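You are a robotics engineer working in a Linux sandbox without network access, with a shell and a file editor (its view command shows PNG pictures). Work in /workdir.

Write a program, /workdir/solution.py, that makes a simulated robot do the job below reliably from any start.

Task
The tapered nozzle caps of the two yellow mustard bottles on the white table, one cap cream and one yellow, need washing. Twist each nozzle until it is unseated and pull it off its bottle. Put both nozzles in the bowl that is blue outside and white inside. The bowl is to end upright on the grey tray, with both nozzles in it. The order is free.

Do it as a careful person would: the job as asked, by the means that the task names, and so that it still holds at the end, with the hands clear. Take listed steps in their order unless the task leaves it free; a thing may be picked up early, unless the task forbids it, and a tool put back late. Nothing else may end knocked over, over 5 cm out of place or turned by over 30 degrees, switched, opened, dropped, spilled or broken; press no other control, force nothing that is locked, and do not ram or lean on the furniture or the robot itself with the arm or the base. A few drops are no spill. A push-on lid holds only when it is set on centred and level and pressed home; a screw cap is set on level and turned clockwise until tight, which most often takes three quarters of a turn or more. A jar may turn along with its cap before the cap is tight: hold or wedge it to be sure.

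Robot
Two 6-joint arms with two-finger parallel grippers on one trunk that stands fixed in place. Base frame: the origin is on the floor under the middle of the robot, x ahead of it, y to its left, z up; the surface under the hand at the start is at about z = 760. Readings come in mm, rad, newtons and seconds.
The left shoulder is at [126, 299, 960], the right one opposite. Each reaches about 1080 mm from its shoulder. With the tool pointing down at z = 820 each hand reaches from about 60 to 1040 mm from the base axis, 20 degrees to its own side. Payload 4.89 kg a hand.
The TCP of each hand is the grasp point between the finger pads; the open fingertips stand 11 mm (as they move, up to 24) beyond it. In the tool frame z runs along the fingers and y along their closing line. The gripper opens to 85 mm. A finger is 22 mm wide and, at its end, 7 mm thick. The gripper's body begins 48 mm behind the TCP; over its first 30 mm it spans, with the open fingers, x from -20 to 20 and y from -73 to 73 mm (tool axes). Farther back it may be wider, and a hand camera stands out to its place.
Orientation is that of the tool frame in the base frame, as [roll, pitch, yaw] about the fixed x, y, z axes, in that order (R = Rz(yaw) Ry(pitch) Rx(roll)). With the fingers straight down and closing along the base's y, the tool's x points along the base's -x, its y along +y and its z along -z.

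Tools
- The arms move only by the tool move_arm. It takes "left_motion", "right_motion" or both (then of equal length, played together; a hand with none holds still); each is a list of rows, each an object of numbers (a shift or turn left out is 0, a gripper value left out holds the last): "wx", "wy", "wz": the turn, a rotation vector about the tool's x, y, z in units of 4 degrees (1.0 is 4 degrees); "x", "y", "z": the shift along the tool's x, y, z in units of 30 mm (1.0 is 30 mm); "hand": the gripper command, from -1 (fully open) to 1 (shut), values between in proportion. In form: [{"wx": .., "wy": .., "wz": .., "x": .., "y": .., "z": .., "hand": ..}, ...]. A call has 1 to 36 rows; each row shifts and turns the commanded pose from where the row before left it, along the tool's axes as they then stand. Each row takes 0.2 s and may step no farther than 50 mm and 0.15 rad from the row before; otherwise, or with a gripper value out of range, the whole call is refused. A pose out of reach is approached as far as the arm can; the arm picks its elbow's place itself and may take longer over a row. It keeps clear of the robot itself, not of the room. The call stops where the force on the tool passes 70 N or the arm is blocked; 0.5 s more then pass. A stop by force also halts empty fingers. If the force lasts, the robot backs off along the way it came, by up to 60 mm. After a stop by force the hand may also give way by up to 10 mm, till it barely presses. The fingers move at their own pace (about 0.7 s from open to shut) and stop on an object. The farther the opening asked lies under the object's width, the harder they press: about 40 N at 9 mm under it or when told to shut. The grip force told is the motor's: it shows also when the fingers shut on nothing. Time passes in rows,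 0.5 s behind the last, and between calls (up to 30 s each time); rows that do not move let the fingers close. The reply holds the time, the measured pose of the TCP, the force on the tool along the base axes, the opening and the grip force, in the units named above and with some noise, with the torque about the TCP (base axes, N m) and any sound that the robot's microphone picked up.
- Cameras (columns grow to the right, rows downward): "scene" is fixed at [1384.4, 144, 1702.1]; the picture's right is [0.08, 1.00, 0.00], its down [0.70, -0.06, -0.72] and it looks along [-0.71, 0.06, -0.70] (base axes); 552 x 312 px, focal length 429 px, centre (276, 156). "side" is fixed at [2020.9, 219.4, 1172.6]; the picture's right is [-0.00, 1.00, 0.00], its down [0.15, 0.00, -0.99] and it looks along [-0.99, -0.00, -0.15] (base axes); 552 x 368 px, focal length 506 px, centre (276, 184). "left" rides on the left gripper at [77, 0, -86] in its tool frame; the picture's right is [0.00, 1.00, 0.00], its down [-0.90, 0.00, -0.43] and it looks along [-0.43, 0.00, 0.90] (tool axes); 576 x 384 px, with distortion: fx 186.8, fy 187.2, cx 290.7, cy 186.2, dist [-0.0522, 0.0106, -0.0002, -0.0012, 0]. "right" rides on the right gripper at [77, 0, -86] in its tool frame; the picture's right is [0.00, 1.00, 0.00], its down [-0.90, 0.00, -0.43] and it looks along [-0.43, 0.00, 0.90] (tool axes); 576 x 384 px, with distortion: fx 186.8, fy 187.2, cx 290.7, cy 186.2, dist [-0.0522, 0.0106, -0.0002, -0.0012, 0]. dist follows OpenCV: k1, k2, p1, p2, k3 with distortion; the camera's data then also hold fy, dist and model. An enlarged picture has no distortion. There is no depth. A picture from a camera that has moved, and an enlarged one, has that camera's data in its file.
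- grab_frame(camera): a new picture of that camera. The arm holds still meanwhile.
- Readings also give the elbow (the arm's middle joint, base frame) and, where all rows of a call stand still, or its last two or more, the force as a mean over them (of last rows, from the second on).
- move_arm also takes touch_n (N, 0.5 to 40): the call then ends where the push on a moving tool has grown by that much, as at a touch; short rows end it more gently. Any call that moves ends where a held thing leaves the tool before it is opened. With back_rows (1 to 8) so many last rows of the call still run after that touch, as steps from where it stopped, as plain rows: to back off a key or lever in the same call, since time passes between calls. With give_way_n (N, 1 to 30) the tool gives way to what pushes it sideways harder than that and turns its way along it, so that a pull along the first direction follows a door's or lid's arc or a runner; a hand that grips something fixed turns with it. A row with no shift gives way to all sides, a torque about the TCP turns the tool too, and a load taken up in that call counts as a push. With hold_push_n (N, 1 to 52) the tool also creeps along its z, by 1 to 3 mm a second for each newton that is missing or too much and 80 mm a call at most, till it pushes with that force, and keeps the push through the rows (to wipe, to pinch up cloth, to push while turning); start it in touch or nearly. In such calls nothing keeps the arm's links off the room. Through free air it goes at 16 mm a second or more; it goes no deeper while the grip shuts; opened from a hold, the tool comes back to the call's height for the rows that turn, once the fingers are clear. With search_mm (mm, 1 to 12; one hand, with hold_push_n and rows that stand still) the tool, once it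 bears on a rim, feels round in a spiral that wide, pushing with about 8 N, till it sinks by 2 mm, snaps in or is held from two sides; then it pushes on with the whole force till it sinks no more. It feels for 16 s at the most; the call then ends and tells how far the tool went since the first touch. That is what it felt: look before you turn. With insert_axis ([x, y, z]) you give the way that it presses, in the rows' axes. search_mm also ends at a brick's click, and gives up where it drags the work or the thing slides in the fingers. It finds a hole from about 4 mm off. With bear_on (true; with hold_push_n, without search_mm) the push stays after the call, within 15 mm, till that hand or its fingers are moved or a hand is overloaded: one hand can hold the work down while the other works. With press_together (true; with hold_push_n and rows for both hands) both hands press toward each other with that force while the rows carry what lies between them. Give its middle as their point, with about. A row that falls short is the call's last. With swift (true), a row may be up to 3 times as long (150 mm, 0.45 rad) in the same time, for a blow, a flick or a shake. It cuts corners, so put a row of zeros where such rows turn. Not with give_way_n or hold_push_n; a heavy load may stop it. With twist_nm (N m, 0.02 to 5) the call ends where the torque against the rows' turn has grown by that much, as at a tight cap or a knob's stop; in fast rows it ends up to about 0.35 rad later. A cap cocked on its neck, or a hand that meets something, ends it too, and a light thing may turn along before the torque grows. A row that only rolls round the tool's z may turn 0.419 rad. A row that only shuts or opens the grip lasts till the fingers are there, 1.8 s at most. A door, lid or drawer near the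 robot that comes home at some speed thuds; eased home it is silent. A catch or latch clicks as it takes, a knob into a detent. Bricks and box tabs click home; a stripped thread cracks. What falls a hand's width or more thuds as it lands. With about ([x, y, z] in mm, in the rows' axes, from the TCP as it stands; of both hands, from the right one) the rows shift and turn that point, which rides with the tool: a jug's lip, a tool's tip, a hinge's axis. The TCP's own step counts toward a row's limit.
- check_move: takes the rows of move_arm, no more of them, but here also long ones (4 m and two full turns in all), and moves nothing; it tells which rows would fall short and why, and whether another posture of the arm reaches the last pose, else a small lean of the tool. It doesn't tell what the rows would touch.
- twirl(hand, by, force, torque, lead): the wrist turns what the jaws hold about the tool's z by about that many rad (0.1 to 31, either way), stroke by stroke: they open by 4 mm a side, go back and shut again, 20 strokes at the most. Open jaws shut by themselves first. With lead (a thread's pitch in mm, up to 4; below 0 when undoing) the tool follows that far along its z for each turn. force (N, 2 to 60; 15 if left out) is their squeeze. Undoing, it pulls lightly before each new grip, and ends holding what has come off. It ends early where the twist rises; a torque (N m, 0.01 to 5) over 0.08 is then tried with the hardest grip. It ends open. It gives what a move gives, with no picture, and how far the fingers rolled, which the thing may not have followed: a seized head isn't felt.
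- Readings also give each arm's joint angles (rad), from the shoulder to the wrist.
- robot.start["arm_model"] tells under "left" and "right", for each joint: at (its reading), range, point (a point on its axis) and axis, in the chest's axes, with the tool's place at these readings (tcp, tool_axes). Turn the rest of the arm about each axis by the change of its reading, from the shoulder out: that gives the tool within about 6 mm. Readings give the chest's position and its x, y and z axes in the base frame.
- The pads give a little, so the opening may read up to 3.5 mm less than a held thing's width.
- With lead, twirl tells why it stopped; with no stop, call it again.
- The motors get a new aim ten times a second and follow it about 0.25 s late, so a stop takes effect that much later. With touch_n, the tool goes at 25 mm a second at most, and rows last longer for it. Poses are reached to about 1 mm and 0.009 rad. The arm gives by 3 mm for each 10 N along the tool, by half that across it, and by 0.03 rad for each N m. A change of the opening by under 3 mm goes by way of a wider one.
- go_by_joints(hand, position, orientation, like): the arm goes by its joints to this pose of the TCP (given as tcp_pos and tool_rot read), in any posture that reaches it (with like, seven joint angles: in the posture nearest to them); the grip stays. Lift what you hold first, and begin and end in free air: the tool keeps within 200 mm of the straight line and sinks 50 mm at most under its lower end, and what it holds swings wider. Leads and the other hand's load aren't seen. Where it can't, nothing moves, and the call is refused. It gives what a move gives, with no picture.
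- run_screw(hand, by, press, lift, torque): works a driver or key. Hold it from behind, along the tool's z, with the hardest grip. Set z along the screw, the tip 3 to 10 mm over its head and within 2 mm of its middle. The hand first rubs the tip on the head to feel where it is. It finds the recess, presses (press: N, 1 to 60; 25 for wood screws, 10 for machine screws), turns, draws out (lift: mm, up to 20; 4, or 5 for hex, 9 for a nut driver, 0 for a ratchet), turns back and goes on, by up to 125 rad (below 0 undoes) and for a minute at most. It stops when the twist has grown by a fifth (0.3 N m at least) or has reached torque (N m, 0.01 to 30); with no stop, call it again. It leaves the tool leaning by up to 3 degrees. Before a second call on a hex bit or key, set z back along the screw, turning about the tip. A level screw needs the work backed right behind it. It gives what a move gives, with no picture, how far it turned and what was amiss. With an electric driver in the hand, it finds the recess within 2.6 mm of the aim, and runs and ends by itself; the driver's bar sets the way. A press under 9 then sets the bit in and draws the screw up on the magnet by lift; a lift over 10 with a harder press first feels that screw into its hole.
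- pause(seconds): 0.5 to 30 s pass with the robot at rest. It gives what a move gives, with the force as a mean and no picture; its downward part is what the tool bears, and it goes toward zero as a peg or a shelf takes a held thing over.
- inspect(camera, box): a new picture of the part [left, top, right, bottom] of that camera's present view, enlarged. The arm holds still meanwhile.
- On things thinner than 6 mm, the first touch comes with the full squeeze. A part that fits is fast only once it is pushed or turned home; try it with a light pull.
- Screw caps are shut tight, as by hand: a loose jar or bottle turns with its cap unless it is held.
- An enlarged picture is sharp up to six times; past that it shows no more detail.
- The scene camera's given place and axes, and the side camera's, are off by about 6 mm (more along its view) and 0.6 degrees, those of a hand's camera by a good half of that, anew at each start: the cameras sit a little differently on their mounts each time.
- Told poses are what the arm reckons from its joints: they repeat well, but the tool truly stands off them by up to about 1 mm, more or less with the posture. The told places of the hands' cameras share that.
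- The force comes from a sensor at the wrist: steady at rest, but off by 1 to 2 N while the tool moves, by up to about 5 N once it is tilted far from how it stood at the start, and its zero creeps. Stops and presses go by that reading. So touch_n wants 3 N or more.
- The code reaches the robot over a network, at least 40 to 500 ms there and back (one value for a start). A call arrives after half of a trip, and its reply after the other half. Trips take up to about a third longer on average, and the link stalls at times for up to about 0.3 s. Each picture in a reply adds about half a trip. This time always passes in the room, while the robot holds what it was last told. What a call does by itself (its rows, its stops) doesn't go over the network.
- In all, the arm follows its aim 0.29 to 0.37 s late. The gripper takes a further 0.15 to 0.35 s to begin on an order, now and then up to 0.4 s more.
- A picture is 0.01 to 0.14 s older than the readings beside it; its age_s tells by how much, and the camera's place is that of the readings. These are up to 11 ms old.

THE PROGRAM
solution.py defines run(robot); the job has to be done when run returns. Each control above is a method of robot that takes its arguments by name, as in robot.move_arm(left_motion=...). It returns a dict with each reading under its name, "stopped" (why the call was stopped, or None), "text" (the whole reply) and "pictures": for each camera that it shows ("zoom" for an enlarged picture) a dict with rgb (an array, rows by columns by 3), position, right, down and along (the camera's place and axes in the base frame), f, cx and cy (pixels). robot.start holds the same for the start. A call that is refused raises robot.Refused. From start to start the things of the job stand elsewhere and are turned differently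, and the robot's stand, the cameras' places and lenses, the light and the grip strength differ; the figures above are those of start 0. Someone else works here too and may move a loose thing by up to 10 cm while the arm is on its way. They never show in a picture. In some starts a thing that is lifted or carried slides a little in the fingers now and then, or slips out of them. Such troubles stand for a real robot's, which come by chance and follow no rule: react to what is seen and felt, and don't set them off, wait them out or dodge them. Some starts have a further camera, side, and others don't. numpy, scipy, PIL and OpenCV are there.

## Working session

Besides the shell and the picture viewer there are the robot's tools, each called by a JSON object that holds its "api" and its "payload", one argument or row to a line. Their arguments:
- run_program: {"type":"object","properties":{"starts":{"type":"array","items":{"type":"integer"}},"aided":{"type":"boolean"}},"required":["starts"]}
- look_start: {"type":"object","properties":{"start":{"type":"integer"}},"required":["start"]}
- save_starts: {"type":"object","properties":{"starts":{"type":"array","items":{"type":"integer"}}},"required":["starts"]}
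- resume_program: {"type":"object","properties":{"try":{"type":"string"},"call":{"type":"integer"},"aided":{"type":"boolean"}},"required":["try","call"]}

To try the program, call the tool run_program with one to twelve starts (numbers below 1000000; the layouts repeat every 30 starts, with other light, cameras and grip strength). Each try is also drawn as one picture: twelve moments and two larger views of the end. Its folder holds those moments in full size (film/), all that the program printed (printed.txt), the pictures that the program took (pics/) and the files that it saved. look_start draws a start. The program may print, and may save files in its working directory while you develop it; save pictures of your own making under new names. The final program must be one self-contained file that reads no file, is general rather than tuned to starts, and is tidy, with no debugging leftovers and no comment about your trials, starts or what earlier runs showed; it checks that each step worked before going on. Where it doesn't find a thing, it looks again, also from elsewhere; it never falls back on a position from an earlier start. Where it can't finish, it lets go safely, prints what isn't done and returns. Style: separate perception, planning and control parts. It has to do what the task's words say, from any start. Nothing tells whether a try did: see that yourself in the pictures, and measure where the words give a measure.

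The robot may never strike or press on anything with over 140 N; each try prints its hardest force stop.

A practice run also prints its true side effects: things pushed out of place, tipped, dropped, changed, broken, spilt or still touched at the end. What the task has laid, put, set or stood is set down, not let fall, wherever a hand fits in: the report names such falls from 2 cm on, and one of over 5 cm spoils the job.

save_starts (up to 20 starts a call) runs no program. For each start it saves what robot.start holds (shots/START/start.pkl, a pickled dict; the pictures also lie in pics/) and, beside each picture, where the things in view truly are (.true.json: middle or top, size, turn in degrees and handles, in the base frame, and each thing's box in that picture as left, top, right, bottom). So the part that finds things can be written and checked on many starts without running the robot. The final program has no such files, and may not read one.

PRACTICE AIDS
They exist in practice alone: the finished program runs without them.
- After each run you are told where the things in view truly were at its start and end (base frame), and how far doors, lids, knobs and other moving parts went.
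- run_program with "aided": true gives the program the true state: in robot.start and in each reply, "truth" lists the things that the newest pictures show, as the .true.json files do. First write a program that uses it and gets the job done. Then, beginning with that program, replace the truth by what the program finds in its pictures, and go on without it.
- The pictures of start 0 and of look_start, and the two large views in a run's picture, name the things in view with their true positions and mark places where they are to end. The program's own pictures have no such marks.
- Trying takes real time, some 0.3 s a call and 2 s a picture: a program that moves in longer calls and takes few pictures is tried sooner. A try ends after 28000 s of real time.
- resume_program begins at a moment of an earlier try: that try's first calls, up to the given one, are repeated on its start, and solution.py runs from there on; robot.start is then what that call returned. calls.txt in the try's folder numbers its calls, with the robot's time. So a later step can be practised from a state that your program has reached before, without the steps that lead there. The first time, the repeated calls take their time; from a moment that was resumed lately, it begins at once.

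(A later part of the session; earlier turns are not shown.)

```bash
        axes = Rotation.from_euler("xyz", self.state[f"{side}_tool_rot"]).as_matrix()
        return Pose(np.array(self.state[f"{side}_tcp_pos"], float), axes)

    def joints(self, side):
        return np.delete(self.state[f"{side}_joint angles"], 2)

    def opening(self, side):
        return self.state[f"{side}_width"]

    def grips(self, side, least, most):
        """Whether the fingers press on something of such a width."""
        return least <= self.opening(side) <= most and self.state[f"{side}_grasp_force"] > 10

    def load(self, side):
        """The mean force on the resting tool."""
        reply = self._call("pause", seconds=0.5)
        return np.array(reply.get(f"{side}_mean force", reply[f"{side}_force"]), float)

    def picture(self, camera):
        return Picture(self._call("grab_frame", camera=camera)["pictures"][camera])

    @staticmethod
    def _rows(start, poses):
        rows = []
        for before, after in zip([start] + poses, poses):
            shift = before.axes.T @ (after.p - before.p) / MM_PER_UNIT
            turn = to_rotvec(before.axes.T @ after.axes) / RAD_PER_UNIT
            rows.append(dict(zip(("x", "y", "z", "wx", "wy", "wz"), np.round([*shift, *turn], 6).tolist())))
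        return rows

    def reaches(self, side, poses):
        """Whether the robot, by its own check, can follow these poses."""
        sample = poses[::-1][::math.ceil(len(poses) / ROWS_PER_CALL)][::-1]
        try:
            reply = self._call("check_move", **{f"{side}_motion": self._rows(self.aim[side], sample)})
        except self.robot.Refused:
            return True
        return f"{side} hand would fall short" not in reply

    def follow(self, side, poses, **options):
        """Go through poses; returns why the robot stopped early, or None."""
        path = []
        for pose in poses:
            path += (path[-1] if path else self.aim[side]).line_to(pose, ROW_SHIFT, ROW_TURN)
        for first in range(0, len(path), ROWS_PER_CALL):
            part = path[first:first + ROWS_PER_CALL]
            stop = self._call("move_arm", **{f"{side}_motion": self._rows(self.aim[side], part)}, **options)["stopped"]
            distance, angle = self.pose(side).gap(part[-1])
            if stop or distance > 12 or angle > 0.08:
                self.aim[side] = self._nearest([self.aim[side]] + part, self.pose(side))
                return stop or "the hand fell short"
            self.aim[side] = part[-1]
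        return None

    @staticmethod
    def _nearest(path, pose):
        """Where on a path a stopped hand is taken to be; where it is measured, if that is well off the path."""
        fine = [p for before, after in zip(path, path[1:]) for p in before.line_to(after, 0.7, 0.02)]
        nearest = min(fine + path[:1], key=lambda p: np.dot(p.gap(pose), (1, 100)))
        distance, angle = nearest.gap(pose)
        return nearest if distance < 3 and angle < 0.03 else pose

    def go(self, side, poses, **options):
        """Go through poses, expecting to meet nothing."""
        stop = self.follow(side, poses, **options)
        if stop:
            raise Setback(f"the {side} hand was stopped: {stop}")

    def line(self, side, goal, step):
        return self.aim[side].line_to(goal, step, ROW_TURN)

    def shift(self, side, by, step):
        return self.line(side, self.aim[side].shifted(by), step)

    def correct(self, side):
        """Take up what the free hand is off its aim."""
        goal = self.aim[side]
        distance, angle = self.pose(side).gap(goal)
        if distance > 2 or angle > 0.02:
            self.aim[side] = self.pose(side)
            self.go(side, [goal])

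    def roll(self, side, angle):
        """Turn quickly about the tool's own axis."""
        count = math.ceil(abs(angle) / ROW_ROLL)
        stop = self._call("move_arm", **{f"{side}_motion": [{"wz": angle / count / RAD_PER_UNIT}] * count})["stopped"]
        self.aim[side] = Pose(self.aim[side].p, self.aim[side].axes @ rot_z(angle))
        if stop or self.pose(side).gap(self.aim[side])[1] > 0.1:
            self.aim[side] = self.pose(side)
            raise Setback(f"the {side} wrist did not turn: {stop}")

    def set_opening(self, side, width):
        """Open the fingers to a width; to 0, they grip."""
        if width == 0 or abs(self.opening(side) - width) > 3:
            self._call("move_arm", **{f"{side}_motion": [{"hand": 1 - 2 * width / FULL_OPENING}]})

    def set_down(self, side, expected, gently=16.0, spare=12.0):
        """Lower the hand until its load touches, about `expected` further down; returns how far it went."""
        top = self.pose(side).p[2]
        stop = self.follow(side, self.shift(side, -(expected - gently) * UP, 5), touch_n=4) if expected > gently + 3 else None
        if not stop:
            self.follow(side, self.shift(side, -(expected + spare - top + self.aim[side].p[2]) * UP, 2), touch_n=3.5)
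        return top - self.pose(side).p[2]
E
cat > dev/src/f_job.py <<'E'


# ======================================================================================
# The job
# ======================================================================================

BOTTLE_GRIP_WIDTHS = (46.0, 72.0)
CAP_GRIP_WIDTHS = (32.0, 40.0)
RIM_GRIP_WIDTHS = (0.8, 14.0)
WOUND_UP = 2.85                 # the twisting wrist's angle at the start of a stroke
ATTEMPTS = 6


class Job:
    def __init__(self, robot):
        self.robot = robot
        self.hands = Hands(robot)
        self.planner = Planner(robot.start, self.hands.joints, self.hands.opening)
        self.layout = Layout()
        self.homes = {}             # where each bottle stood when it was first taken
        self.net_turns = {}         # and how far it has been turned since
        self.caps_in_bowl = 0

    # ---- moving and looking

    def travel(self, side, goal, layout=None, step=38.0):
        """Go through free air to a pose; False if there is no clear way."""
        distance, angle = self.hands.aim[side].gap(goal)
        if distance < 0.5 and angle < 0.005:
            return True
        for _, route in zip(range(4), self.planner.routes(side, goal, layout or self.layout, step)):
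            if self.hands.reaches(side, route):
                self.hands.go(side, route)
                self.hands.correct(side)
                return True
        return False

    def park(self, side):
        if not self.travel(side, self.planner.rest(side)):
            raise Setback(f"the {side} arm has no clear way back")

    def views(self, side, target, azimuth=None, elevation=rad(65), distance=300.0, count=3):
        """Pictures of a place by a hand's camera, each from another side."""
        azimuth = self.planner.arms[side].facing(target) if azimuth is None else azimuth
        for pose in self.planner.viewpoints(side, target, azimuth, elevation, distance):
            if count and self.travel(side, pose):
                count -= 1
                yield self.hands.picture(side)

    def overviews(self, first=None):
        """Pictures of the whole table: by the fixed cameras, then by the hands from several places."""
        if first:
            yield Picture(first["scene"])
            yield from (Picture(first[side]) for side in OTHER)
        for side in OTHER:
            self.travel(side, self.planner.rest(side))
        yield from (self.hands.picture(camera) for camera in ("scene", "side") if camera in self.robot.start["pictures"])
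        for side, x, y in ((HOLDER, 600, 550), (HOLDER, 850, 300), (TWISTER, 600, -250), (TWISTER, 750, 50)):
            yield from self.views(side, np.array([x, y, TABLE_Z]), elevation=rad(55), distance=520.0, count=1)
            self.travel(side, self.planner.rest(side))

    def survey(self):
        """Find both bottles, the bowl and the tray."""
        for picture in self.overviews(self.robot.start["pictures"]):
            bottles, bowl, tray = self.layout.bottles, self.layout.bowl, self.layout.tray
            for bottle, _, _ in find_bottles(picture):
                if len(bottles) < 2 and all(flat_distance(bottle.foot, known.foot) > 90 for known in bottles):
                    bottles += (bottle,)
            self.layout = Layout(bottles, find_bowl(picture) if bowl is None else bowl, tray or find_tray(picture))
            if len(bottles) == 2 and self.layout.bowl is not None and self.layout.tray:
                return
        raise Setback("the two bottles, the bowl and the tray were not all found")

    def pick_out(self, picture, index, within):
        """One particular bottle in a picture, with its outline; or None."""
        known, other = self.layout.bottles[index], self.layout.bottles[1 - index]
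        found = [entry[:2] for entry in find_bottles(picture, known.capped, known.foot, within)
                 if flat_distance(entry[0].foot, other.foot) > min(60, flat_distance(entry[0].foot, known.foot))]
        return min(found, key=lambda entry: flat_distance(entry[0].foot, known.foot), default=None)

    def note_bottle(self, index, bottle):
        if index in self.net_turns:
            self.net_turns[index] += wrap(bottle.yaw - self.layout.bottles[index].yaw, math.pi)
        self.layout = self.layout.with_bottle(index, bottle)

    def look_at_bottle(self, index, azimuth=None):
        """Measure a bottle from above with the holding hand's camera; returns its outline."""
        for _ in range(2):
            for picture in self.views(HOLDER, self.layout.bottles[index].foot + 90 * UP, azimuth, rad(62)):
                found = self.pick_out(picture, index, 170)
                if found:
                    self.note_bottle(index, found[0])
                    return found[1]
            found = next(filter(None, (self.pick_out(picture, index, 600) for picture in self.overviews())), None)
            if not found:
                break
            self.note_bottle(index, found[0])
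        raise Setback("a bottle was not found standing")

    def look_at_tray(self):
        """Measure the tray from above, and the bowl if it is on it."""
        middle = self.layout.tray.middle
        for picture in self.views(TWISTER, middle, 0.0, rad(78), 440.0):
            bowl = bowl_near(picture, middle + TRAY_FLOOR * UP, 230)
            tray = find_tray(picture, middle, 150, bowl)
            if tray:
                self.layout = replace(self.layout, tray=tray)
                if bowl is not None and tray.inset(bowl) > 0:
                    self.layout = replace(self.layout, bowl=bowl)
                    return True
                return False
        tray = next(filter(None, (find_tray(picture, bowl=self.layout.bowl) for picture in self.overviews())), None)
        if not tray:
            raise Setback("the tray was not found")
        self.layout = replace(self.layout, tray=tray)
        return False

    def look_at_bowl(self, side, azimuth=None):
        """Measure the bowl with a hand's camera."""
        for _ in range(2):
            for picture in self.views(side, self.layout.bowl + 50 * UP, azimuth, rad(68), 330.0):
                foot = bowl_near(picture, self.layout.bowl, 150)
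                if foot is not None:
                    self.layout = replace(self.layout, bowl=foot)
                    return picture
            foot = next((f for f in map(find_bowl, self.overviews()) if f is not None), None)
            if foot is None:
                break
            self.layout = replace(self.layout, bowl=foot)
        raise Setback("the bowl was not found upright")

    # ---- the bowl

    def bowl_is_on_tray(self):
        return self.look_at_tray() and self.layout.tray.inset(self.layout.bowl) > BOWL_RADIUS - 5

    def take_bowl(self):
        """Grip the bowl's rim; returns the hand, and whether it only brings the bowl half way."""
        hands, planner = self.hands, self.planner
        plan = next(planner.bowl_grips(self.layout), None)
        side = plan[0] if plan else min(OTHER, key=lambda s: flat_distance(planner.arms[s].base, self.layout.bowl))
        self.park(OTHER[side])
        self.look_at_bowl(side, plan and plan[1] + plan[2] * math.pi / 2)
        for _, (side, angle, flip, relay) in zip(range(5), planner.bowl_grips(self.layout)):
            self.park(OTHER[side])
            hands.set_opening(side, 55)
            if self.travel(side, planner.rim_grip(self.layout.bowl, angle, flip).backed(75)):
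                break
        else:
            raise Setback("the bowl cannot be reached")
        foot = bowl_near(hands.picture(side), self.layout.bowl, 120)
        if foot is None or flat_distance(foot, self.layout.bowl) > 15:
            self.layout = replace(self.layout, bowl=self.layout.bowl if foot is None else foot)
            raise Setback("the bowl is no longer where it was seen")
        self.layout = replace(self.layout, bowl=foot)
        grip = planner.rim_grip(foot, angle, flip)
        hands.go(side, [grip.backed(60)] + grip.backed(60).line_to(grip, 5, 0.1), touch_n=6)
        hands.set_opening(side, 0)
        if not hands.grips(side, *RIM_GRIP_WIDTHS):
            raise Setback("the fingers missed the bowl's rim")
        return side, relay

    def carry_bowl(self, side, foot, places):
        """Carry the lifted bowl from over `foot` to over one of the places, which is returned."""
        grip = self.hands.aim[side].shifted(-BOWL_LIFT * UP)
        for _, (place, _, poses) in zip(range(5), self.planner.bowl_carries(side, grip, foot, places, self.layout)):
            if self.hands.reaches(side, poses):
                stop = self.hands.follow(side, poses)
                here = self.hands.aim[side]
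                below = here.p + here.axes @ grip.axes.T @ (foot - grip.p)
                self.layout = replace(self.layout, bowl=at_height(below, foot[2]))
                if stop or not self.hands.grips(side, *RIM_GRIP_WIDTHS):
                    raise Setback(f"the bowl did not arrive in the hand: {stop}")
                return place
        raise Setback("there is no clear way for the bowl")

    def move_bowl(self):
        """Take the bowl and set it down on the tray, or on the way there."""
        hands = self.hands
        side, relay = self.take_bowl()
        foot = self.layout.bowl
        places = self.planner.relay_places(self.layout) if relay else self.planner.tray_places(side, self.layout.tray)
        hands.go(side, hands.shift(side, BOWL_LIFT * UP, 10))
        place = self.carry_bowl(side, foot, places)
        if not relay:
            tray = find_tray(hands.picture(side), self.layout.tray.middle, 130, self.layout.bowl + BOWL_LIFT * UP)
            if tray and tray.inset(place) < BOWL_RADIUS + 5:
                self.layout = replace(self.layout, tray=tray)
                place = self.carry_bowl(side, self.layout.bowl, self.planner.tray_places(side, tray))
        hands.set_down(side, BOWL_LIFT + foot[2] - place[2])
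        self.layout = replace(self.layout, bowl=place)
        hands.set_opening(side, 40)
        hands.go(side, hands.line(side, hands.aim[side].backed(70), 15))
        hands.set_opening(side, FULL_OPENING)
        if side == HOLDER:
            self.park(HOLDER)

    def bowl_to_tray(self):
        for _ in range(ATTEMPTS):
            if self.attempt(self.bowl_is_on_tray):
                return
            self.attempt(self.move_bowl)
        if not self.bowl_is_on_tray():
            raise Setback("the bowl is not on the tray")

    # ---- the bottles

    def onward(self, index, grip):
        """Ways to carry a bottle on from a grip: to the bench while it has its cap, else home."""
        bottle, others = self.layout.bottles[index], self.layout.with_bottle(index, None)
        if bottle.capped:
            return self.planner.to_bench(grip, bottle, others)
        return self.planner.to_home(grip, bottle, self.homes[index], self.net_turns[index], others)

    def holds(self, index):
        for style in self.planner.holds(self.layout, index):
            if next(self.onward(index, style.poses(self.layout.bottles[index])[1]), None):
                yield style

    def take_bottle(self, index):
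        """Grip a bottle's body with the holding hand."""
        hands = self.hands
        self.park(TWISTER)
        hands.set_opening(HOLDER, FULL_OPENING)
        style = next(self.holds(index), None)
        from_above = self.look_at_bottle(index, style and style.azimuth + style.skew)
        bottle = self.layout.bottles[index]
        for _, style in zip(range(5), self.holds(index)):
            ready, grip = style.poses(bottle)
            if self.travel(HOLDER, ready) and hands.reaches(HOLDER, ready.line_to(grip, 25, 0.1)):
                break
        else:
            raise Setback("a bottle cannot be reached")
        found = self.pick_out(hands.picture(HOLDER), index, 130)
        if not found or flat_distance(found[0].foot, bottle.foot) > 14:
            self.note_bottle(index, found[0] if found else bottle)
            raise Setback("the bottle is no longer where it was seen")
        bottle, _ = fit_bottle([from_above, found[1]], bottle)
        self.note_bottle(index, bottle)
        hands.go(HOLDER, hands.line(HOLDER, style.poses(bottle)[1], 5), touch_n=6)
        if bottle_coverage(hands.picture(HOLDER), bottle) < 0.8:
            raise Setback("the bottle is not between the fingers")
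        hands.set_opening(HOLDER, 0)
        if not hands.grips(HOLDER, *BOTTLE_GRIP_WIDTHS):
            raise Setback("the fingers missed the bottle")
        if index not in self.homes:
            self.homes[index], self.net_turns[index] = bottle, 0.0

    def carry_bottle(self, index):
        """Carry the held bottle on, low over the table, and stand it down; returns whether it was moved."""
        hands, bottle, grip = self.hands, self.layout.bottles[index], self.hands.aim[HOLDER]
        for _, (place, turn, poses) in zip(range(8), self.onward(index, grip)):
            if not poses or (flat_distance(place, bottle.foot) < 8 and abs(turn) < 0.1 and not bottle.capped):
                return False
            if hands.reaches(HOLDER, poses):
                break
        else:
            raise Setback("there is no clear way for the bottle")
        stop = hands.follow(HOLDER, grip.line_to(poses[0], 4, 0.1) + poses[1:])
        here = hands.aim[HOLDER]
        turned = wrap(bearing(here.axes[:, 2]) - bearing(grip.axes[:, 2]) - turn / 2) + turn / 2
        below = here.p + rot_z(turned) @ (bottle.foot - grip.p)
        self.layout = self.layout.with_bottle(index, replace(bottle, foot=at_height(below, TABLE_Z), yaw=bottle.yaw + turned))
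        self.net_turns[index] += turned
        if hands.grips(HOLDER, *BOTTLE_GRIP_WIDTHS):
            hands.set_down(HOLDER, here.p[2] - grip.p[2])
        if stop or not hands.grips(HOLDER, *BOTTLE_GRIP_WIDTHS):
            raise Setback(f"the bottle did not arrive in the hand: {stop}")
        return True

    def release_bottle(self, index):
        hands = self.hands
        hands.set_opening(HOLDER, FULL_OPENING)
        poses = self.planner.withdrawal(hands.aim[HOLDER], self.layout.with_bottle(index, None))
        hands.go(HOLDER, poses or hands.shift(HOLDER, 135 * UP, 15))

    def take_cap(self, index):
        """Centre the twisting hand on the cap, by two looks from opposite sides, and grip its collar."""
        hands, planner = self.hands, self.planner
        bottle = self.layout.bottles[index]
        hands.set_opening(TWISTER, 62)
        if not self.travel(TWISTER, planner.twist_pose(bottle.foot, WOUND_UP - math.pi, CAP_HOVER)):
            raise Setback("the cap cannot be reached")
        looks = [self.pick_out(hands.picture(TWISTER), index, 40)]
        hands.roll(TWISTER, math.pi)
        looks.append(self.pick_out(hands.picture(TWISTER), index, 40))
        looks = [look for look in looks if look]
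        if not looks:
            raise Setback("the twisting hand does not see the bottle")
        bottle, _ = fit_bottle([outline for _, outline in looks], looks[0][0])
        self.note_bottle(index, bottle)
        hover = planner.twist_pose(bottle.foot, WOUND_UP, CAP_HOVER)
        hands.go(TWISTER, [hover.shifted(-20 * UP)])
        hands.go(TWISTER, hands.shift(TWISTER, (20 - CAP_HOVER) * UP, 5), touch_n=6)
        hands.set_opening(TWISTER, 0)
        if not hands.grips(TWISTER, *CAP_GRIP_WIDTHS):
            raise Setback("the fingers missed the cap")

    def cap_comes_off(self):
        """Pull lightly on the cap; if it is still on its thread, ease back."""
        hands = self.hands
        seated, before = hands.aim[TWISTER], hands.load(TWISTER)
        stop = hands.follow(TWISTER, hands.shift(TWISTER, 10 * UP, 1.5), touch_n=7)
        if not stop and hands.load(TWISTER)[2] > before[2] - 3:
            stop = hands.follow(TWISTER, hands.shift(TWISTER, 20 * UP, 4), touch_n=5)
            if not stop:
                return True
        hands.go(TWISTER, hands.line(TWISTER, seated, 3))
        return False

    def unscrew(self, index):
        """Turn the cap anticlockwise, stroke by stroke, until it lifts off."""
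        hands = self.hands
        for stroke, angle in enumerate([5.3] + [3.4] * 6):
            start = hands.aim[TWISTER]
            turns = np.linspace(0, angle, math.ceil(angle / ROW_TURN) + 1)[1:]
            rise = THREAD_PITCH / (2 * math.pi) * (1.0 if stroke < 2 else 0.3)
            hands.go(TWISTER, [Pose(start.p + turn * rise * UP, rot_z(turn) @ start.axes) for turn in turns])
            if not hands.grips(TWISTER, *CAP_GRIP_WIDTHS) or not hands.grips(HOLDER, *BOTTLE_GRIP_WIDTHS):
                raise Setback("a hand lost its grip while twisting")
            if stroke > 0 and self.cap_comes_off():
                self.note_bottle(index, replace(self.layout.bottles[index], capped=False))
                return
            hands.set_opening(TWISTER, 50)
            hands.roll(TWISTER, angle)
            hands.set_opening(TWISTER, 0)
        raise Setback("the cap does not come off")

    # ---- the caps

    def put_cap_in_bowl(self):
        """Bring the held cap over the bowl and set it down inside, beside any cap that lies there."""
        hands, planner = self.hands, self.planner

        def above(place, azimuth):
            return Pose(at_height(place, self.layout.bowl[2] + BOWL_HEIGHT + CAP_GRIP + 28), tool_axes(azimuth))

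        azimuth = planner.arms[TWISTER].facing(self.layout.bowl)
        if not self.travel(TWISTER, above(self.layout.bowl, azimuth), step=28.0):
            raise Setback("there is no clear way to the bowl")
        picture = hands.picture(TWISTER)
        foot = bowl_near(picture, self.layout.bowl, 130)
        if foot is not None:
            self.layout = replace(self.layout, bowl=foot)
        offset = (-20 if self.caps_in_bowl == 0 else 24) * heading(azimuth)
        hands.go(TWISTER, hands.line(TWISTER, above(self.layout.bowl + offset, azimuth), 20))
        hands.set_down(TWISTER, BOWL_HEIGHT + 28 - BOWL_FLOOR, gently=26.0, spare=6.0)
        if not hands.grips(TWISTER, *CAP_GRIP_WIDTHS):
            raise Setback("the cap left the fingers")
        hands.set_opening(TWISTER, 46)
        hands.go(TWISTER, hands.shift(TWISTER, 110 * UP, 15))
        self.caps_in_bowl += 1

    def uncap(self, index):
        """Hold a bottle where both hands reach it, take its cap to the bowl, and stand the bottle back."""
        hands = self.hands
        self.take_bottle(index)
        if self.layout.bottles[index].capped:
            if self.carry_bottle(index):
                hands.set_opening(HOLDER, 70)       # lets it settle upright
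                hands.set_opening(HOLDER, 0)
            self.take_cap(index)
            self.unscrew(index)
            self.put_cap_in_bowl()
            self.park(TWISTER)
        self.carry_bottle(index)
        self.release_bottle(index)

    def bottle_is_done(self, index):
        if self.layout.bottles[index].capped:
            return False
        self.look_at_bottle(index, bearing(self.hands.aim[HOLDER].axes[:, 2]))
        bottle, home = self.layout.bottles[index], self.homes[index]
        return flat_distance(bottle.foot, home.foot) < 40 and abs(self.net_turns[index]) < rad(26)

    # ---- the whole

    def attempt(self, step, *arguments):
        """Do a step; after a setback, let go and get clear."""
        try:
            return step(*arguments)
        except Setback as setback:
            print(f"Setback: {setback}")
            self.let_go()
            return None

    def let_go(self):
        """Stand down what the hands hold, open them and lift them clear."""
        for side in (TWISTER, HOLDER):
            self.hands.set_opening(side, FULL_OPENING)
            if self.hands.aim[side].p[2] < 990:
                self.hands.follow(side, self.hands.shift(side, (995 - self.hands.aim[side].p[2]) * UP, 15))

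    def run(self):
        self.survey()
        self.bowl_to_tray()
        for index in sorted((0, 1), key=lambda i: flat_distance(self.layout.bottles[i].foot, self.layout.bowl)):
            for _ in range(ATTEMPTS):
                self.attempt(self.uncap, index)
                if self.attempt(self.bottle_is_done, index):
                    break
        self.park(HOLDER)
        self.look_at_bowl(TWISTER)
        print(self.bowl_is_on_tray())


def run(robot):
    Job(robot).run()
E
cat > dev/src/z_debug.py <<'E'


# ---- development logging (not part of the final program)
import sys as _sys
np.set_printoptions(precision=1, suppress=True, linewidth=200)
_call0 = Hands._call
_n = [0, None]
def _dbg(self, tool, **a):
    r = _call0(self, tool, **a); _n[0] += 1
    f = _sys._getframe(1); names = []
    while f:
        if isinstance(f.f_locals.get('self'), Job) and f.f_code.co_name not in ('run', 'attempt', '<genexpr>'): names.append(f.f_code.co_name)
        f = f.f_back
    side = 'left' if 'left_motion' in a else 'right' if 'right_motion' in a else None
    line = f"#{_n[0]} {r.get('clock', '')} {'<'.join(names[:2])} {tool}"
    if tool == 'check_move':
        if len(r['text']) > 60: print(line, r['text'][:300])
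    elif side:
        rows = a[side + '_motion']
        print(line, side[0].upper(), len(rows), rows[0].get('hand', ''), r[side + '_tcp_pos'], 'F', r[side + '_force'], 'T', r[side + '_torque'], 'w', r[side + '_width'], r[side + '_grasp_force'], ('STOP ' + r['stopped'][:150]) if r['stopped'] else '',
              *[l for l in r['text'].split('\n') if not l.startswith(('left', 'right', 'chest', 'clock', 'stopped'))])
    else:
        print(line, a, *([r.get('right_mean force'), r.get('left_mean force')] if tool == 'pause' else []))
    if r.get('truth'):
        t = [(x['name'][:6], [int(v) for v in x['centre']], int(x['yaw']), x['tilt']) for x in r['truth'] if 'centre' in x and x['name'] != 'marker board']
        new = [x for x in t if x not in (_n[1] or [])]
        if new: print('      truth', *new)
        _n[1] = t + [x for x in (_n[1] or []) if x[0] not in [y[0] for y in t]]
    return r
Hands._call = _dbg
def _setattr(self, k, v):
    old = self.__dict__.get(k); self.__dict__[k] = v
    if k == 'layout' and old is not None:
        for i, b in enumerate(v.bottles):
            if i >= len(old.bottles) or b is not old.bottles[i]: print('      est bottle', i, b.foot[:2], round(math.degrees(wrap(b.yaw)), 1), b.capped)
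        if v.bowl is not old.bowl: print('      est bowl', v.bowl)
        if v.tray is not old.tray: print('      est tray', v.tray.middle[:2], round(math.degrees(v.tray.yaw)))
Job.__setattr__ = _setattr
E
cat > dev/build.sh <<'E'
#!/bin/bash
cd /workdir; cat dev/src/[a-f]_*.py > solution.py
[ "$1" = dbg ] && cat dev/src/z_debug.py >> solution.py
python3 -m py_compile solution.py && wc -l solution.py
E
chmod +x dev/build.sh; dev/build.sh dbg
cat > dev/fake.py <<'E'
"""Kinematic dry run: true poses stand in for perception; checks that plans exist."""
import sys, json, glob, pickle, time
sys.path.insert(0,'/workdir'); 
src=''.join(open(f).read() for f in sorted(glob.glob('/workdir/dev/src/[a-f]_*.py'))); exec(src)
np.set_printoptions(precision=0,suppress=True,linewidth=200)
def layout(s,rng=None):
    th={t['name']:t for f in glob.glob(f'/workdir/shots/{s}/pics/*.true.json') for t in json.load(open(f))['things']}
    g=lambda n: at_height(th[n]['centre'],TABLE_Z)
    return Layout(tuple(Bottle(g(n),rad(th[n]['yaw'])) for n in ('honey mustard bottle','mustard bottle')),g('cereal bowl'),Tray(g('object tray'),rad(th['object tray']['yaw'])))
def dry(s,L):
    st=pickle.load(open(f'/workdir/shots/{s}/start.pkl','rb'))
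    Q={h:np.delete(st[h+'_joint angles'],2) for h in OTHER}; W={h:85. for h in OTHER}
    P=Planner(st,Q.get,W.get); out=[]
    def go(h,pose,tag):
        r=next(P.routes(h,pose,L),None)
        if r is None: out.append(f'NOROUTE({tag})')
        q=P.arms[h].joints(pose)
        if q is not None: Q[h]=q
    def view(h,t,az,el,d,tag):
        for p in P.viewpoints(h,t,az,el,d):
            if next(P.routes(h,p,L),None): Q[h]=P.arms[h].joints(p); return
        out.append(f'NOVIEW({tag})')
    view('right',L.tray.middle,0.,rad(78),440.,'tray')
    pl=next(P.bowl_grips(L),None)
    if not pl: return 'NOBOWL'
    h,a,fl,relay=pl; out.append(f'bowl {h[0]} {math.degrees(a):.0f} {fl} {"RELAY" if relay else ""}')
    go(OTHER[h],P.rest(OTHER[h]),'park'); view(h,L.bowl+50*UP,a+fl*math.pi/2,rad(68),330.,'bowl')
    g=P.rim_grip(L.bowl,a,fl); W[h]=55; go(h,g.backed(75),'rim')
    place,turn,poses=next(P.bowl_carries(h,g,L.bowl,P.relay_places(L) if relay else P.tray_places(h,L.tray),L)); Q[h]=P.arms[h].joints(poses[-1].backed(40))
    L=replace(L,bowl=L.tray.middle+7*UP); W[h]=85
    go('left',P.rest('left'),'parkl') if h=='left' else None
    view('right',L.tray.middle,0.,rad(78),440.,'tray2')
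    for i in sorted((0,1),key=lambda i:flat_distance(L.bottles[i].foot,L.bowl)):
        go('right',P.rest('right'),'parkr'); b=L.bottles[i]; O=L.with_bottle(i,None)
        for sty in P.holds(L,i):
            ready,grip=sty.poses(b); w=next(P.to_bench(grip,b,O),None)
            if w: break
        else: out.append(f'NOHOLD{i} {b.foot}'); continue
        view('left',b.foot+90*UP,sty.azimuth+sty.skew,rad(62),300.,'bottle'); go('left',ready,'ready')
        place,turn,poses=w; there=carried(grip,b.foot,place,turn); Q['left']=P.arms['left'].joints(there); W['left']=54
        b2=Bottle(place,b.yaw+turn); L=L.with_bottle(i,b2); W['right']=62
        go('right',P.twist_pose(place,WOUND_UP-math.pi,CAP_HOVER),'twist')
        Q['right']=P.arms['right'].joints(P.twist_pose(place,-.55,34)); W['right']=37; L=L.with_bottle(i,replace(b2,capped=False))
        go('right',Pose(at_height(L.bowl,L.bowl[2]+BOWL_HEIGHT+CAP_GRIP+28),tool_axes(P.arms['right'].facing(L.bowl))),'tobowl')
        r=next(P.to_home(there,b2,b,turn+sty.skew,O),None) if not poses or True else None
        r=next(P.to_home(there,replace(b2,yaw=b2.yaw+sty.skew),b,turn+sty.skew,O),None)
        out.append(f'| {b.foot[:2]} az{math.degrees(wrap(sty.azimuth)):.0f} sk{math.degrees(sty.skew):.0f} ->{place[:2]} t{math.degrees(turn):.0f} '+(f'back {flat_distance(r[0],b.foot):.0f} {math.degrees(r[1]+turn+sty.skew):.0f}' if r else 'NOHOME'))
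        L=L.with_bottle(i,replace(b,capped=False)); Q['left']=P.arms['left'].joints(ready); W['left']=W['right']=85
    go('left',P.rest('left'),'end')
    return ' '.join(out)
if __name__=='__main__':
    for s in range(30):
        t=time.time(); print(s,dry(s,layout(s)),f'{time.time()-t:.1f}s')
E
export OMP_NUM_THREADS=1 OPENBLAS_NUM_THREADS=1; python3 dev/fake.py; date
```

```text
1434 solution.py
0 bowl r 300 1  | [912. 320.] az-90 sk0 ->[710. 120.] t0 back 0 0 | [609. 627.] az-78 sk0 ->[590. 240.] t0 back 0 0 0.3s
1 bowl r 140 -1  | [473. 309.] az23 sk-0 ->[560. 240.] t0 back 0 0 | [838. 246.] az-90 sk0 ->[710. 120.] t0 back 0 0 0.2s
2 bowl r 300 1  | [912. 260.] az-90 sk0 ->[740.  60.] t0 back 0 0 | [591. 546.] az-122 sk0 ->[590. 240.] t0 back 0 0 0.3s
3 bowl r 300 1  | [659. 361.] az-103 sk0 ->[590. 240.] t0 back 0 0 | [962. 330.] az-90 sk5 ->[680.  60.] t0 back 0 4 0.3s
4 bowl r 300 1  | [862. 442.] az-90 sk0 ->[650. 180.] t0 back 0 0 | [404. 675.] az-64 sk0 ->[590. 240.] t0 back 0 0 0.3s
5 bowl r 280 1  | [912. 229.] az-90 sk0 ->[710. 120.] t0 back 0 0 | [585. 573.] az-2 sk0 ->[590. 240.] t0 back 0 0 0.2s
6 bowl r 300 1  | [912. 241.] az-90 sk0 ->[740.  60.] t0 back 0 0 | [525. 444.] az172 sk-0 ->[590. 240.] t-172 back 0 0 1.8s
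7 bowl r 140 -1  | [843. 196.] az-90 sk0 ->[710. 120.] t0 back 0 0 | [471. 363.] az-157 sk15 ->[560. 240.] t0 back 0 16 0.3s
8 bowl r 140 -1  | [927. 196.] az-90 sk0 ->[770.  30.] t0 back 0 0 | [504. 535.] az-106 sk0 ->[590. 240.] t0 back 0 0 0.3s
9 bowl r 260 1  NOVIEW(bowl) | [912. 432.] az-90 sk0 ->[650. 180.] t0 back 0 0 | [534. 797.] az30 sk0 ->[590. 240.] t0 back 0 0 0.3s
10 bowl r 140 -1  | [912. 388.] az-90 sk0 ->[680. 150.] t0 back 0 0 | [541. 608.] az-68 sk0 ->[590. 240.] t0 back 0 0 0.3s
11 bowl r 260 1  NOVIEW(bowl) | [912. 358.] az-90 sk0 ->[680. 150.] t0 back 0 0 NOHOLD0 [487. 559. 761.] 0.2s
12 bowl r 260 1  NOVIEW(bowl) | [962. 406.] az-90 sk5 ->[680. 150.] t0 back 0 8 | [520. 671.] az-100 sk0 ->[590. 240.] t0 back 0 0 0.3s
13 bowl r 300 1  | [912. 336.] az-90 sk0 ->[710. 120.] t0 back 0 0 | [472. 463.] az-144 sk15 ->[590. 240.] t0 back 0 16 0.2s
14 bowl r 240 1  NOVIEW(bowl) | [962. 395.] az-90 sk5 ->[650. 180.] t0 back 0 8 | [580. 541.] az-51 sk0 ->[590. 240.] t0 back 0 0 0.3s
15 bowl r 140 -1  | [862. 134.] az-90 sk0 ->[770.  30.] t0 back 0 0 | [457. 349.] az-86 sk0 ->[560. 240.] t0 back 0 0 0.2s
16 bowl r 300 1  | [491. 360.] az-143 sk0 ->[560. 240.] t0 back 0 0 | [862. 296.] az-90 sk0 ->[710. 120.] t0 back 0 0 0.2s
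17 bowl r 140 -1  | [912. 302.] az-90 sk0 ->[710. 120.] t0 back 0 0 | [506. 651.] az-33 sk0 ->[590. 240.] t0 back 0 0 0.2s
18 bowl r 140 -1  | [862. 291.] az-90 sk0 ->[710. 120.] t0 back 0 0 | [484. 524.] az-80 sk0 ->[590. 240.] t0 back 0 0 0.2s
19 bowl r 300 1  | [912. 340.] az-90 sk0 ->[710. 120.] t0 back 0 0 | [530. 712.] az33 sk-0 ->[590. 240.] t0 back 0 0 0.3s
20 bowl r 300 1  | [912. 229.] az-90 sk0 ->[710. 120.] t0 back 0 0 | [495. 569.] az-106 sk0 ->[590. 240.] t0 back 0 0 0.3s
21 bowl r 300 1  | [815. 196.] az-90 sk0 ->[710. 120.] t0 back 0 0 | [483. 478.] az47 sk-0 ->[590. 240.] t0 back 0 0 0.2s
22 bowl r 280 1  | [587. 132.] az-125 sk0 ->[587. 132.] t0 back 0 0 | [962. 127.] az-90 sk0 ->[770.  30.] t0 back 0 0 0.2s
23 bowl r 300 1  | [912. 392.] az-90 sk0 ->[620. 210.] t0 back 0 0 | [553. 543.] az-48 sk0 ->[590. 240.] t0 back 0 0 0.2s
24 bowl r 140 -1  | [558. 323.] az-151 sk0 ->[590. 240.] t0 back 0 0 | [912. 271.] az-90 sk0 ->[710. 120.] t0 back 0 0 0.2s
25 bowl r 140 -1  | [912. 162.] az-90 sk0 ->[770.  30.] t0 back 0 0 | [539. 320.] az-9 sk-0 ->[590. 240.] t0 back 0 0 0.2s
26 bowl r 140 -1  | [912. 382.] az-90 sk0 ->[680. 150.] t0 back 0 0 | [483. 688.] az16 sk0 ->[590. 240.] t0 back 0 0 2.9s
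27 bowl r 300 1  | [912. 376.] az-90 sk0 ->[680. 150.] t0 back 0 0 | [494. 697.] az12 sk0 ->[590. 240.] t0 back 0 0 0.3s
28 bowl r 300 1  | [912. 233.] az-90 sk0 ->[710. 120.] t0 back 0 0 | [495. 546.] az-92 sk0 ->[590. 240.] t0 back 0 0 0.3s
29 bowl r 280 1  | [962. 393.] az-90 sk5 ->[710. 120.] t0 back 0 4 | [542. 574.] az32 sk-0 ->[590. 240.] t0 back 0 0 0.3s
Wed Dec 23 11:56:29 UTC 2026
```

```bash
cd /workdir/dev; wc -l src/*.py; cat src/a_geometry.py src/b_things.py
```

```text
   92 src/a_geometry.py
   80 src/b_things.py
  271 src/c_perception.py
  412 src/d_planning.py
  133 src/e_control.py
  408 src/f_job.py
   38 src/z_debug.py
 1434 total
import math
from dataclasses import dataclass, replace

import cv2
import numpy as np
from scipy.optimize import least_squares
from scipy.spatial.transform import Rotation

# ======================================================================================
# Geometry
# ======================================================================================

UP = np.array([0.0, 0.0, 1.0])
rad = math.radians


def norm(v):
    return float(np.linalg.norm(v))


def wrap(angle, period=2 * math.pi):
    return (angle + period / 2) % period - period / 2


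def heading(angle):
    return np.array([math.cos(angle), math.sin(angle), 0.0])


def bearing(v):
    return math.atan2(v[1], v[0])


def at_height(p, z):
    return np.array([p[0], p[1], z], float)


def flat_distance(p, q):
    return math.hypot(p[0] - q[0], p[1] - q[1])


def rot_x(a):
    c, s = math.cos(a), math.sin(a)
    return np.array([[1, 0, 0], [0, c, -s], [0, s, c]])


def rot_y(a):
    c, s = math.cos(a), math.sin(a)
    return np.array([[c, 0, s], [0, 1, 0], [-s, 0, c]])


def rot_z(a):
    c, s = math.cos(a), math.sin(a)
    return np.array([[c, -s, 0], [s, c, 0], [0, 0, 1]])


def from_rotvec(v):
    return cv2.Rodrigues(np.asarray(v, float))[0]


def to_rotvec(matrix):
    return Rotation.from_matrix(matrix).as_rotvec()


def tool_axes(azimuth, pitch=math.pi / 2):
    """Tool pointing `pitch` below the horizontal toward `azimuth`, closing level, camera underneath."""
    return rot_z(azimuth) @ rot_y(math.pi / 2 + pitch)


@dataclass(frozen=True, eq=False)
class Pose:
    p: np.ndarray
    axes: np.ndarray

    def shifted(self, by):
        return Pose(self.p + by, self.axes)

    def backed(self, distance):
        return self.shifted(-distance * self.axes[:, 2])

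    def gap(self, other):
        """Distance and angle to another pose."""
        return norm(other.p - self.p), norm(to_rotvec(self.axes.T @ other.axes))

    def toward(self, other, share):
        turn = to_rotvec(self.axes.T @ other.axes)
        return Pose(self.p + share * (other.p - self.p), self.axes @ from_rotvec(share * turn))

    def line_to(self, other, step, turn):
        """Evenly spaced poses on the straight way to `other`, without this one."""
        distance, angle = self.gap(other)
        n = max(1, math.ceil(distance / step), math.ceil(angle / turn))
        return [self.toward(other, (i + 1) / n) for i in range(n)]


# ======================================================================================
# The things of the job (mm)
# ======================================================================================

TABLE_Z = 761.0
TABLE_AREA = ((250.0, 1250.0), (-750.0, 1000.0))    # where things are looked for

# Bottle: a rounded-rectangle section whose half width and half thickness vary with height.
BOTTLE_LEVELS = [0, 4, 12, 35, 60, 85, 105, 120, 132, 141, 148, 151]
BOTTLE_HALF_WIDTH = [41, 45, 45.7, 44.2, 41, 43.6, 45.4, 43.8, 38.6, 27.6, 16.1, 14]
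BOTTLE_HALF_THICKNESS = [23, 26.1, 26.5, 26, 24.1, 25.8, 26.8, 25.9, 23.5, 18.4, 15, 14]
BOTTLE_SQUARENESS = 2.75
BOTTLE_HEIGHT = 160.0
BOTTLE_THICKNESS = 54.0

# Cap: a ribbed collar under a tapered nozzle.
CAP_LEVELS = [0, 11, 11.5, 15, 16, 21, 35]
CAP_RADII = [18.5, 18.5, 15, 12.6, 10.7, 10, 3.3]
CAP_HEIGHT = 34.5
CAP_WIDTH = 37.0
CAP_SEAT = 151.0                # the collar's lower edge above the bottle's foot
THREAD_PITCH = 3.3

BOWL_RADIUS = 74.0
BOWL_HEIGHT = 68.0
BOWL_FLOOR = 8.0

TRAY_HALF = (180.0, 135.0)
TRAY_CORNER = 45.0
TRAY_RIM = 22.0
TRAY_FLOOR = 7.0


@dataclass(frozen=True, eq=False)
class Bottle:
    foot: np.ndarray
    yaw: float                  # direction of its width
    capped: bool = True


@dataclass(frozen=True, eq=False)
class Cap:
    base: np.ndarray            # middle of the collar's open end
    axis: np.ndarray            # toward the nozzle's tip


@dataclass(frozen=True, eq=False)
class Tray:
    middle: np.ndarray
    yaw: float                  # direction of its length

    def inset(self, point):
        """How far inside the tray's outline a point lies; negative outside."""
        local = np.abs((np.asarray(point) - self.middle) @ rot_z(self.yaw))[..., :2]
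        over = local - np.array(TRAY_HALF) + TRAY_CORNER
        return TRAY_CORNER - np.linalg.norm(np.maximum(over, 0), axis=-1) - np.minimum(over.max(axis=-1), 0)


def cap_distance(height, radius):
    """Rough signed distance to the cap, from cylinder coordinates about its base."""
    side = radius - np.interp(height, CAP_LEVELS, CAP_RADII)
    return np.maximum(side, np.maximum(-height, height - CAP_HEIGHT))


def bottle_distance(points, capped):
    """Rough signed distance to the bottle, from points in its own frame."""
    u, v, z = np.abs(points[..., 0]) + 1e-6, np.abs(points[..., 1]) + 1e-6, points[..., 2]
    n = BOTTLE_SQUARENESS
    reach = ((u / np.interp(z, BOTTLE_LEVELS, BOTTLE_HALF_WIDTH)) ** n
             + (v / np.interp(z, BOTTLE_LEVELS, BOTTLE_HALF_THICKNESS)) ** n) ** (1 / n)
    radius = np.hypot(u, v)
    body = np.maximum(radius * (1 - 1 / reach), np.maximum(-z, z - BOTTLE_HEIGHT))
    return np.minimum(body, cap_distance(z - CAP_SEAT, radius)) if capped else body


def over_table(point):
    (x0, x1), (y0, y1) = TABLE_AREA
    return (point[..., 0] > x0) & (point[..., 0] < x1) & (point[..., 1] > y0) & (point[..., 1] < y1)
```

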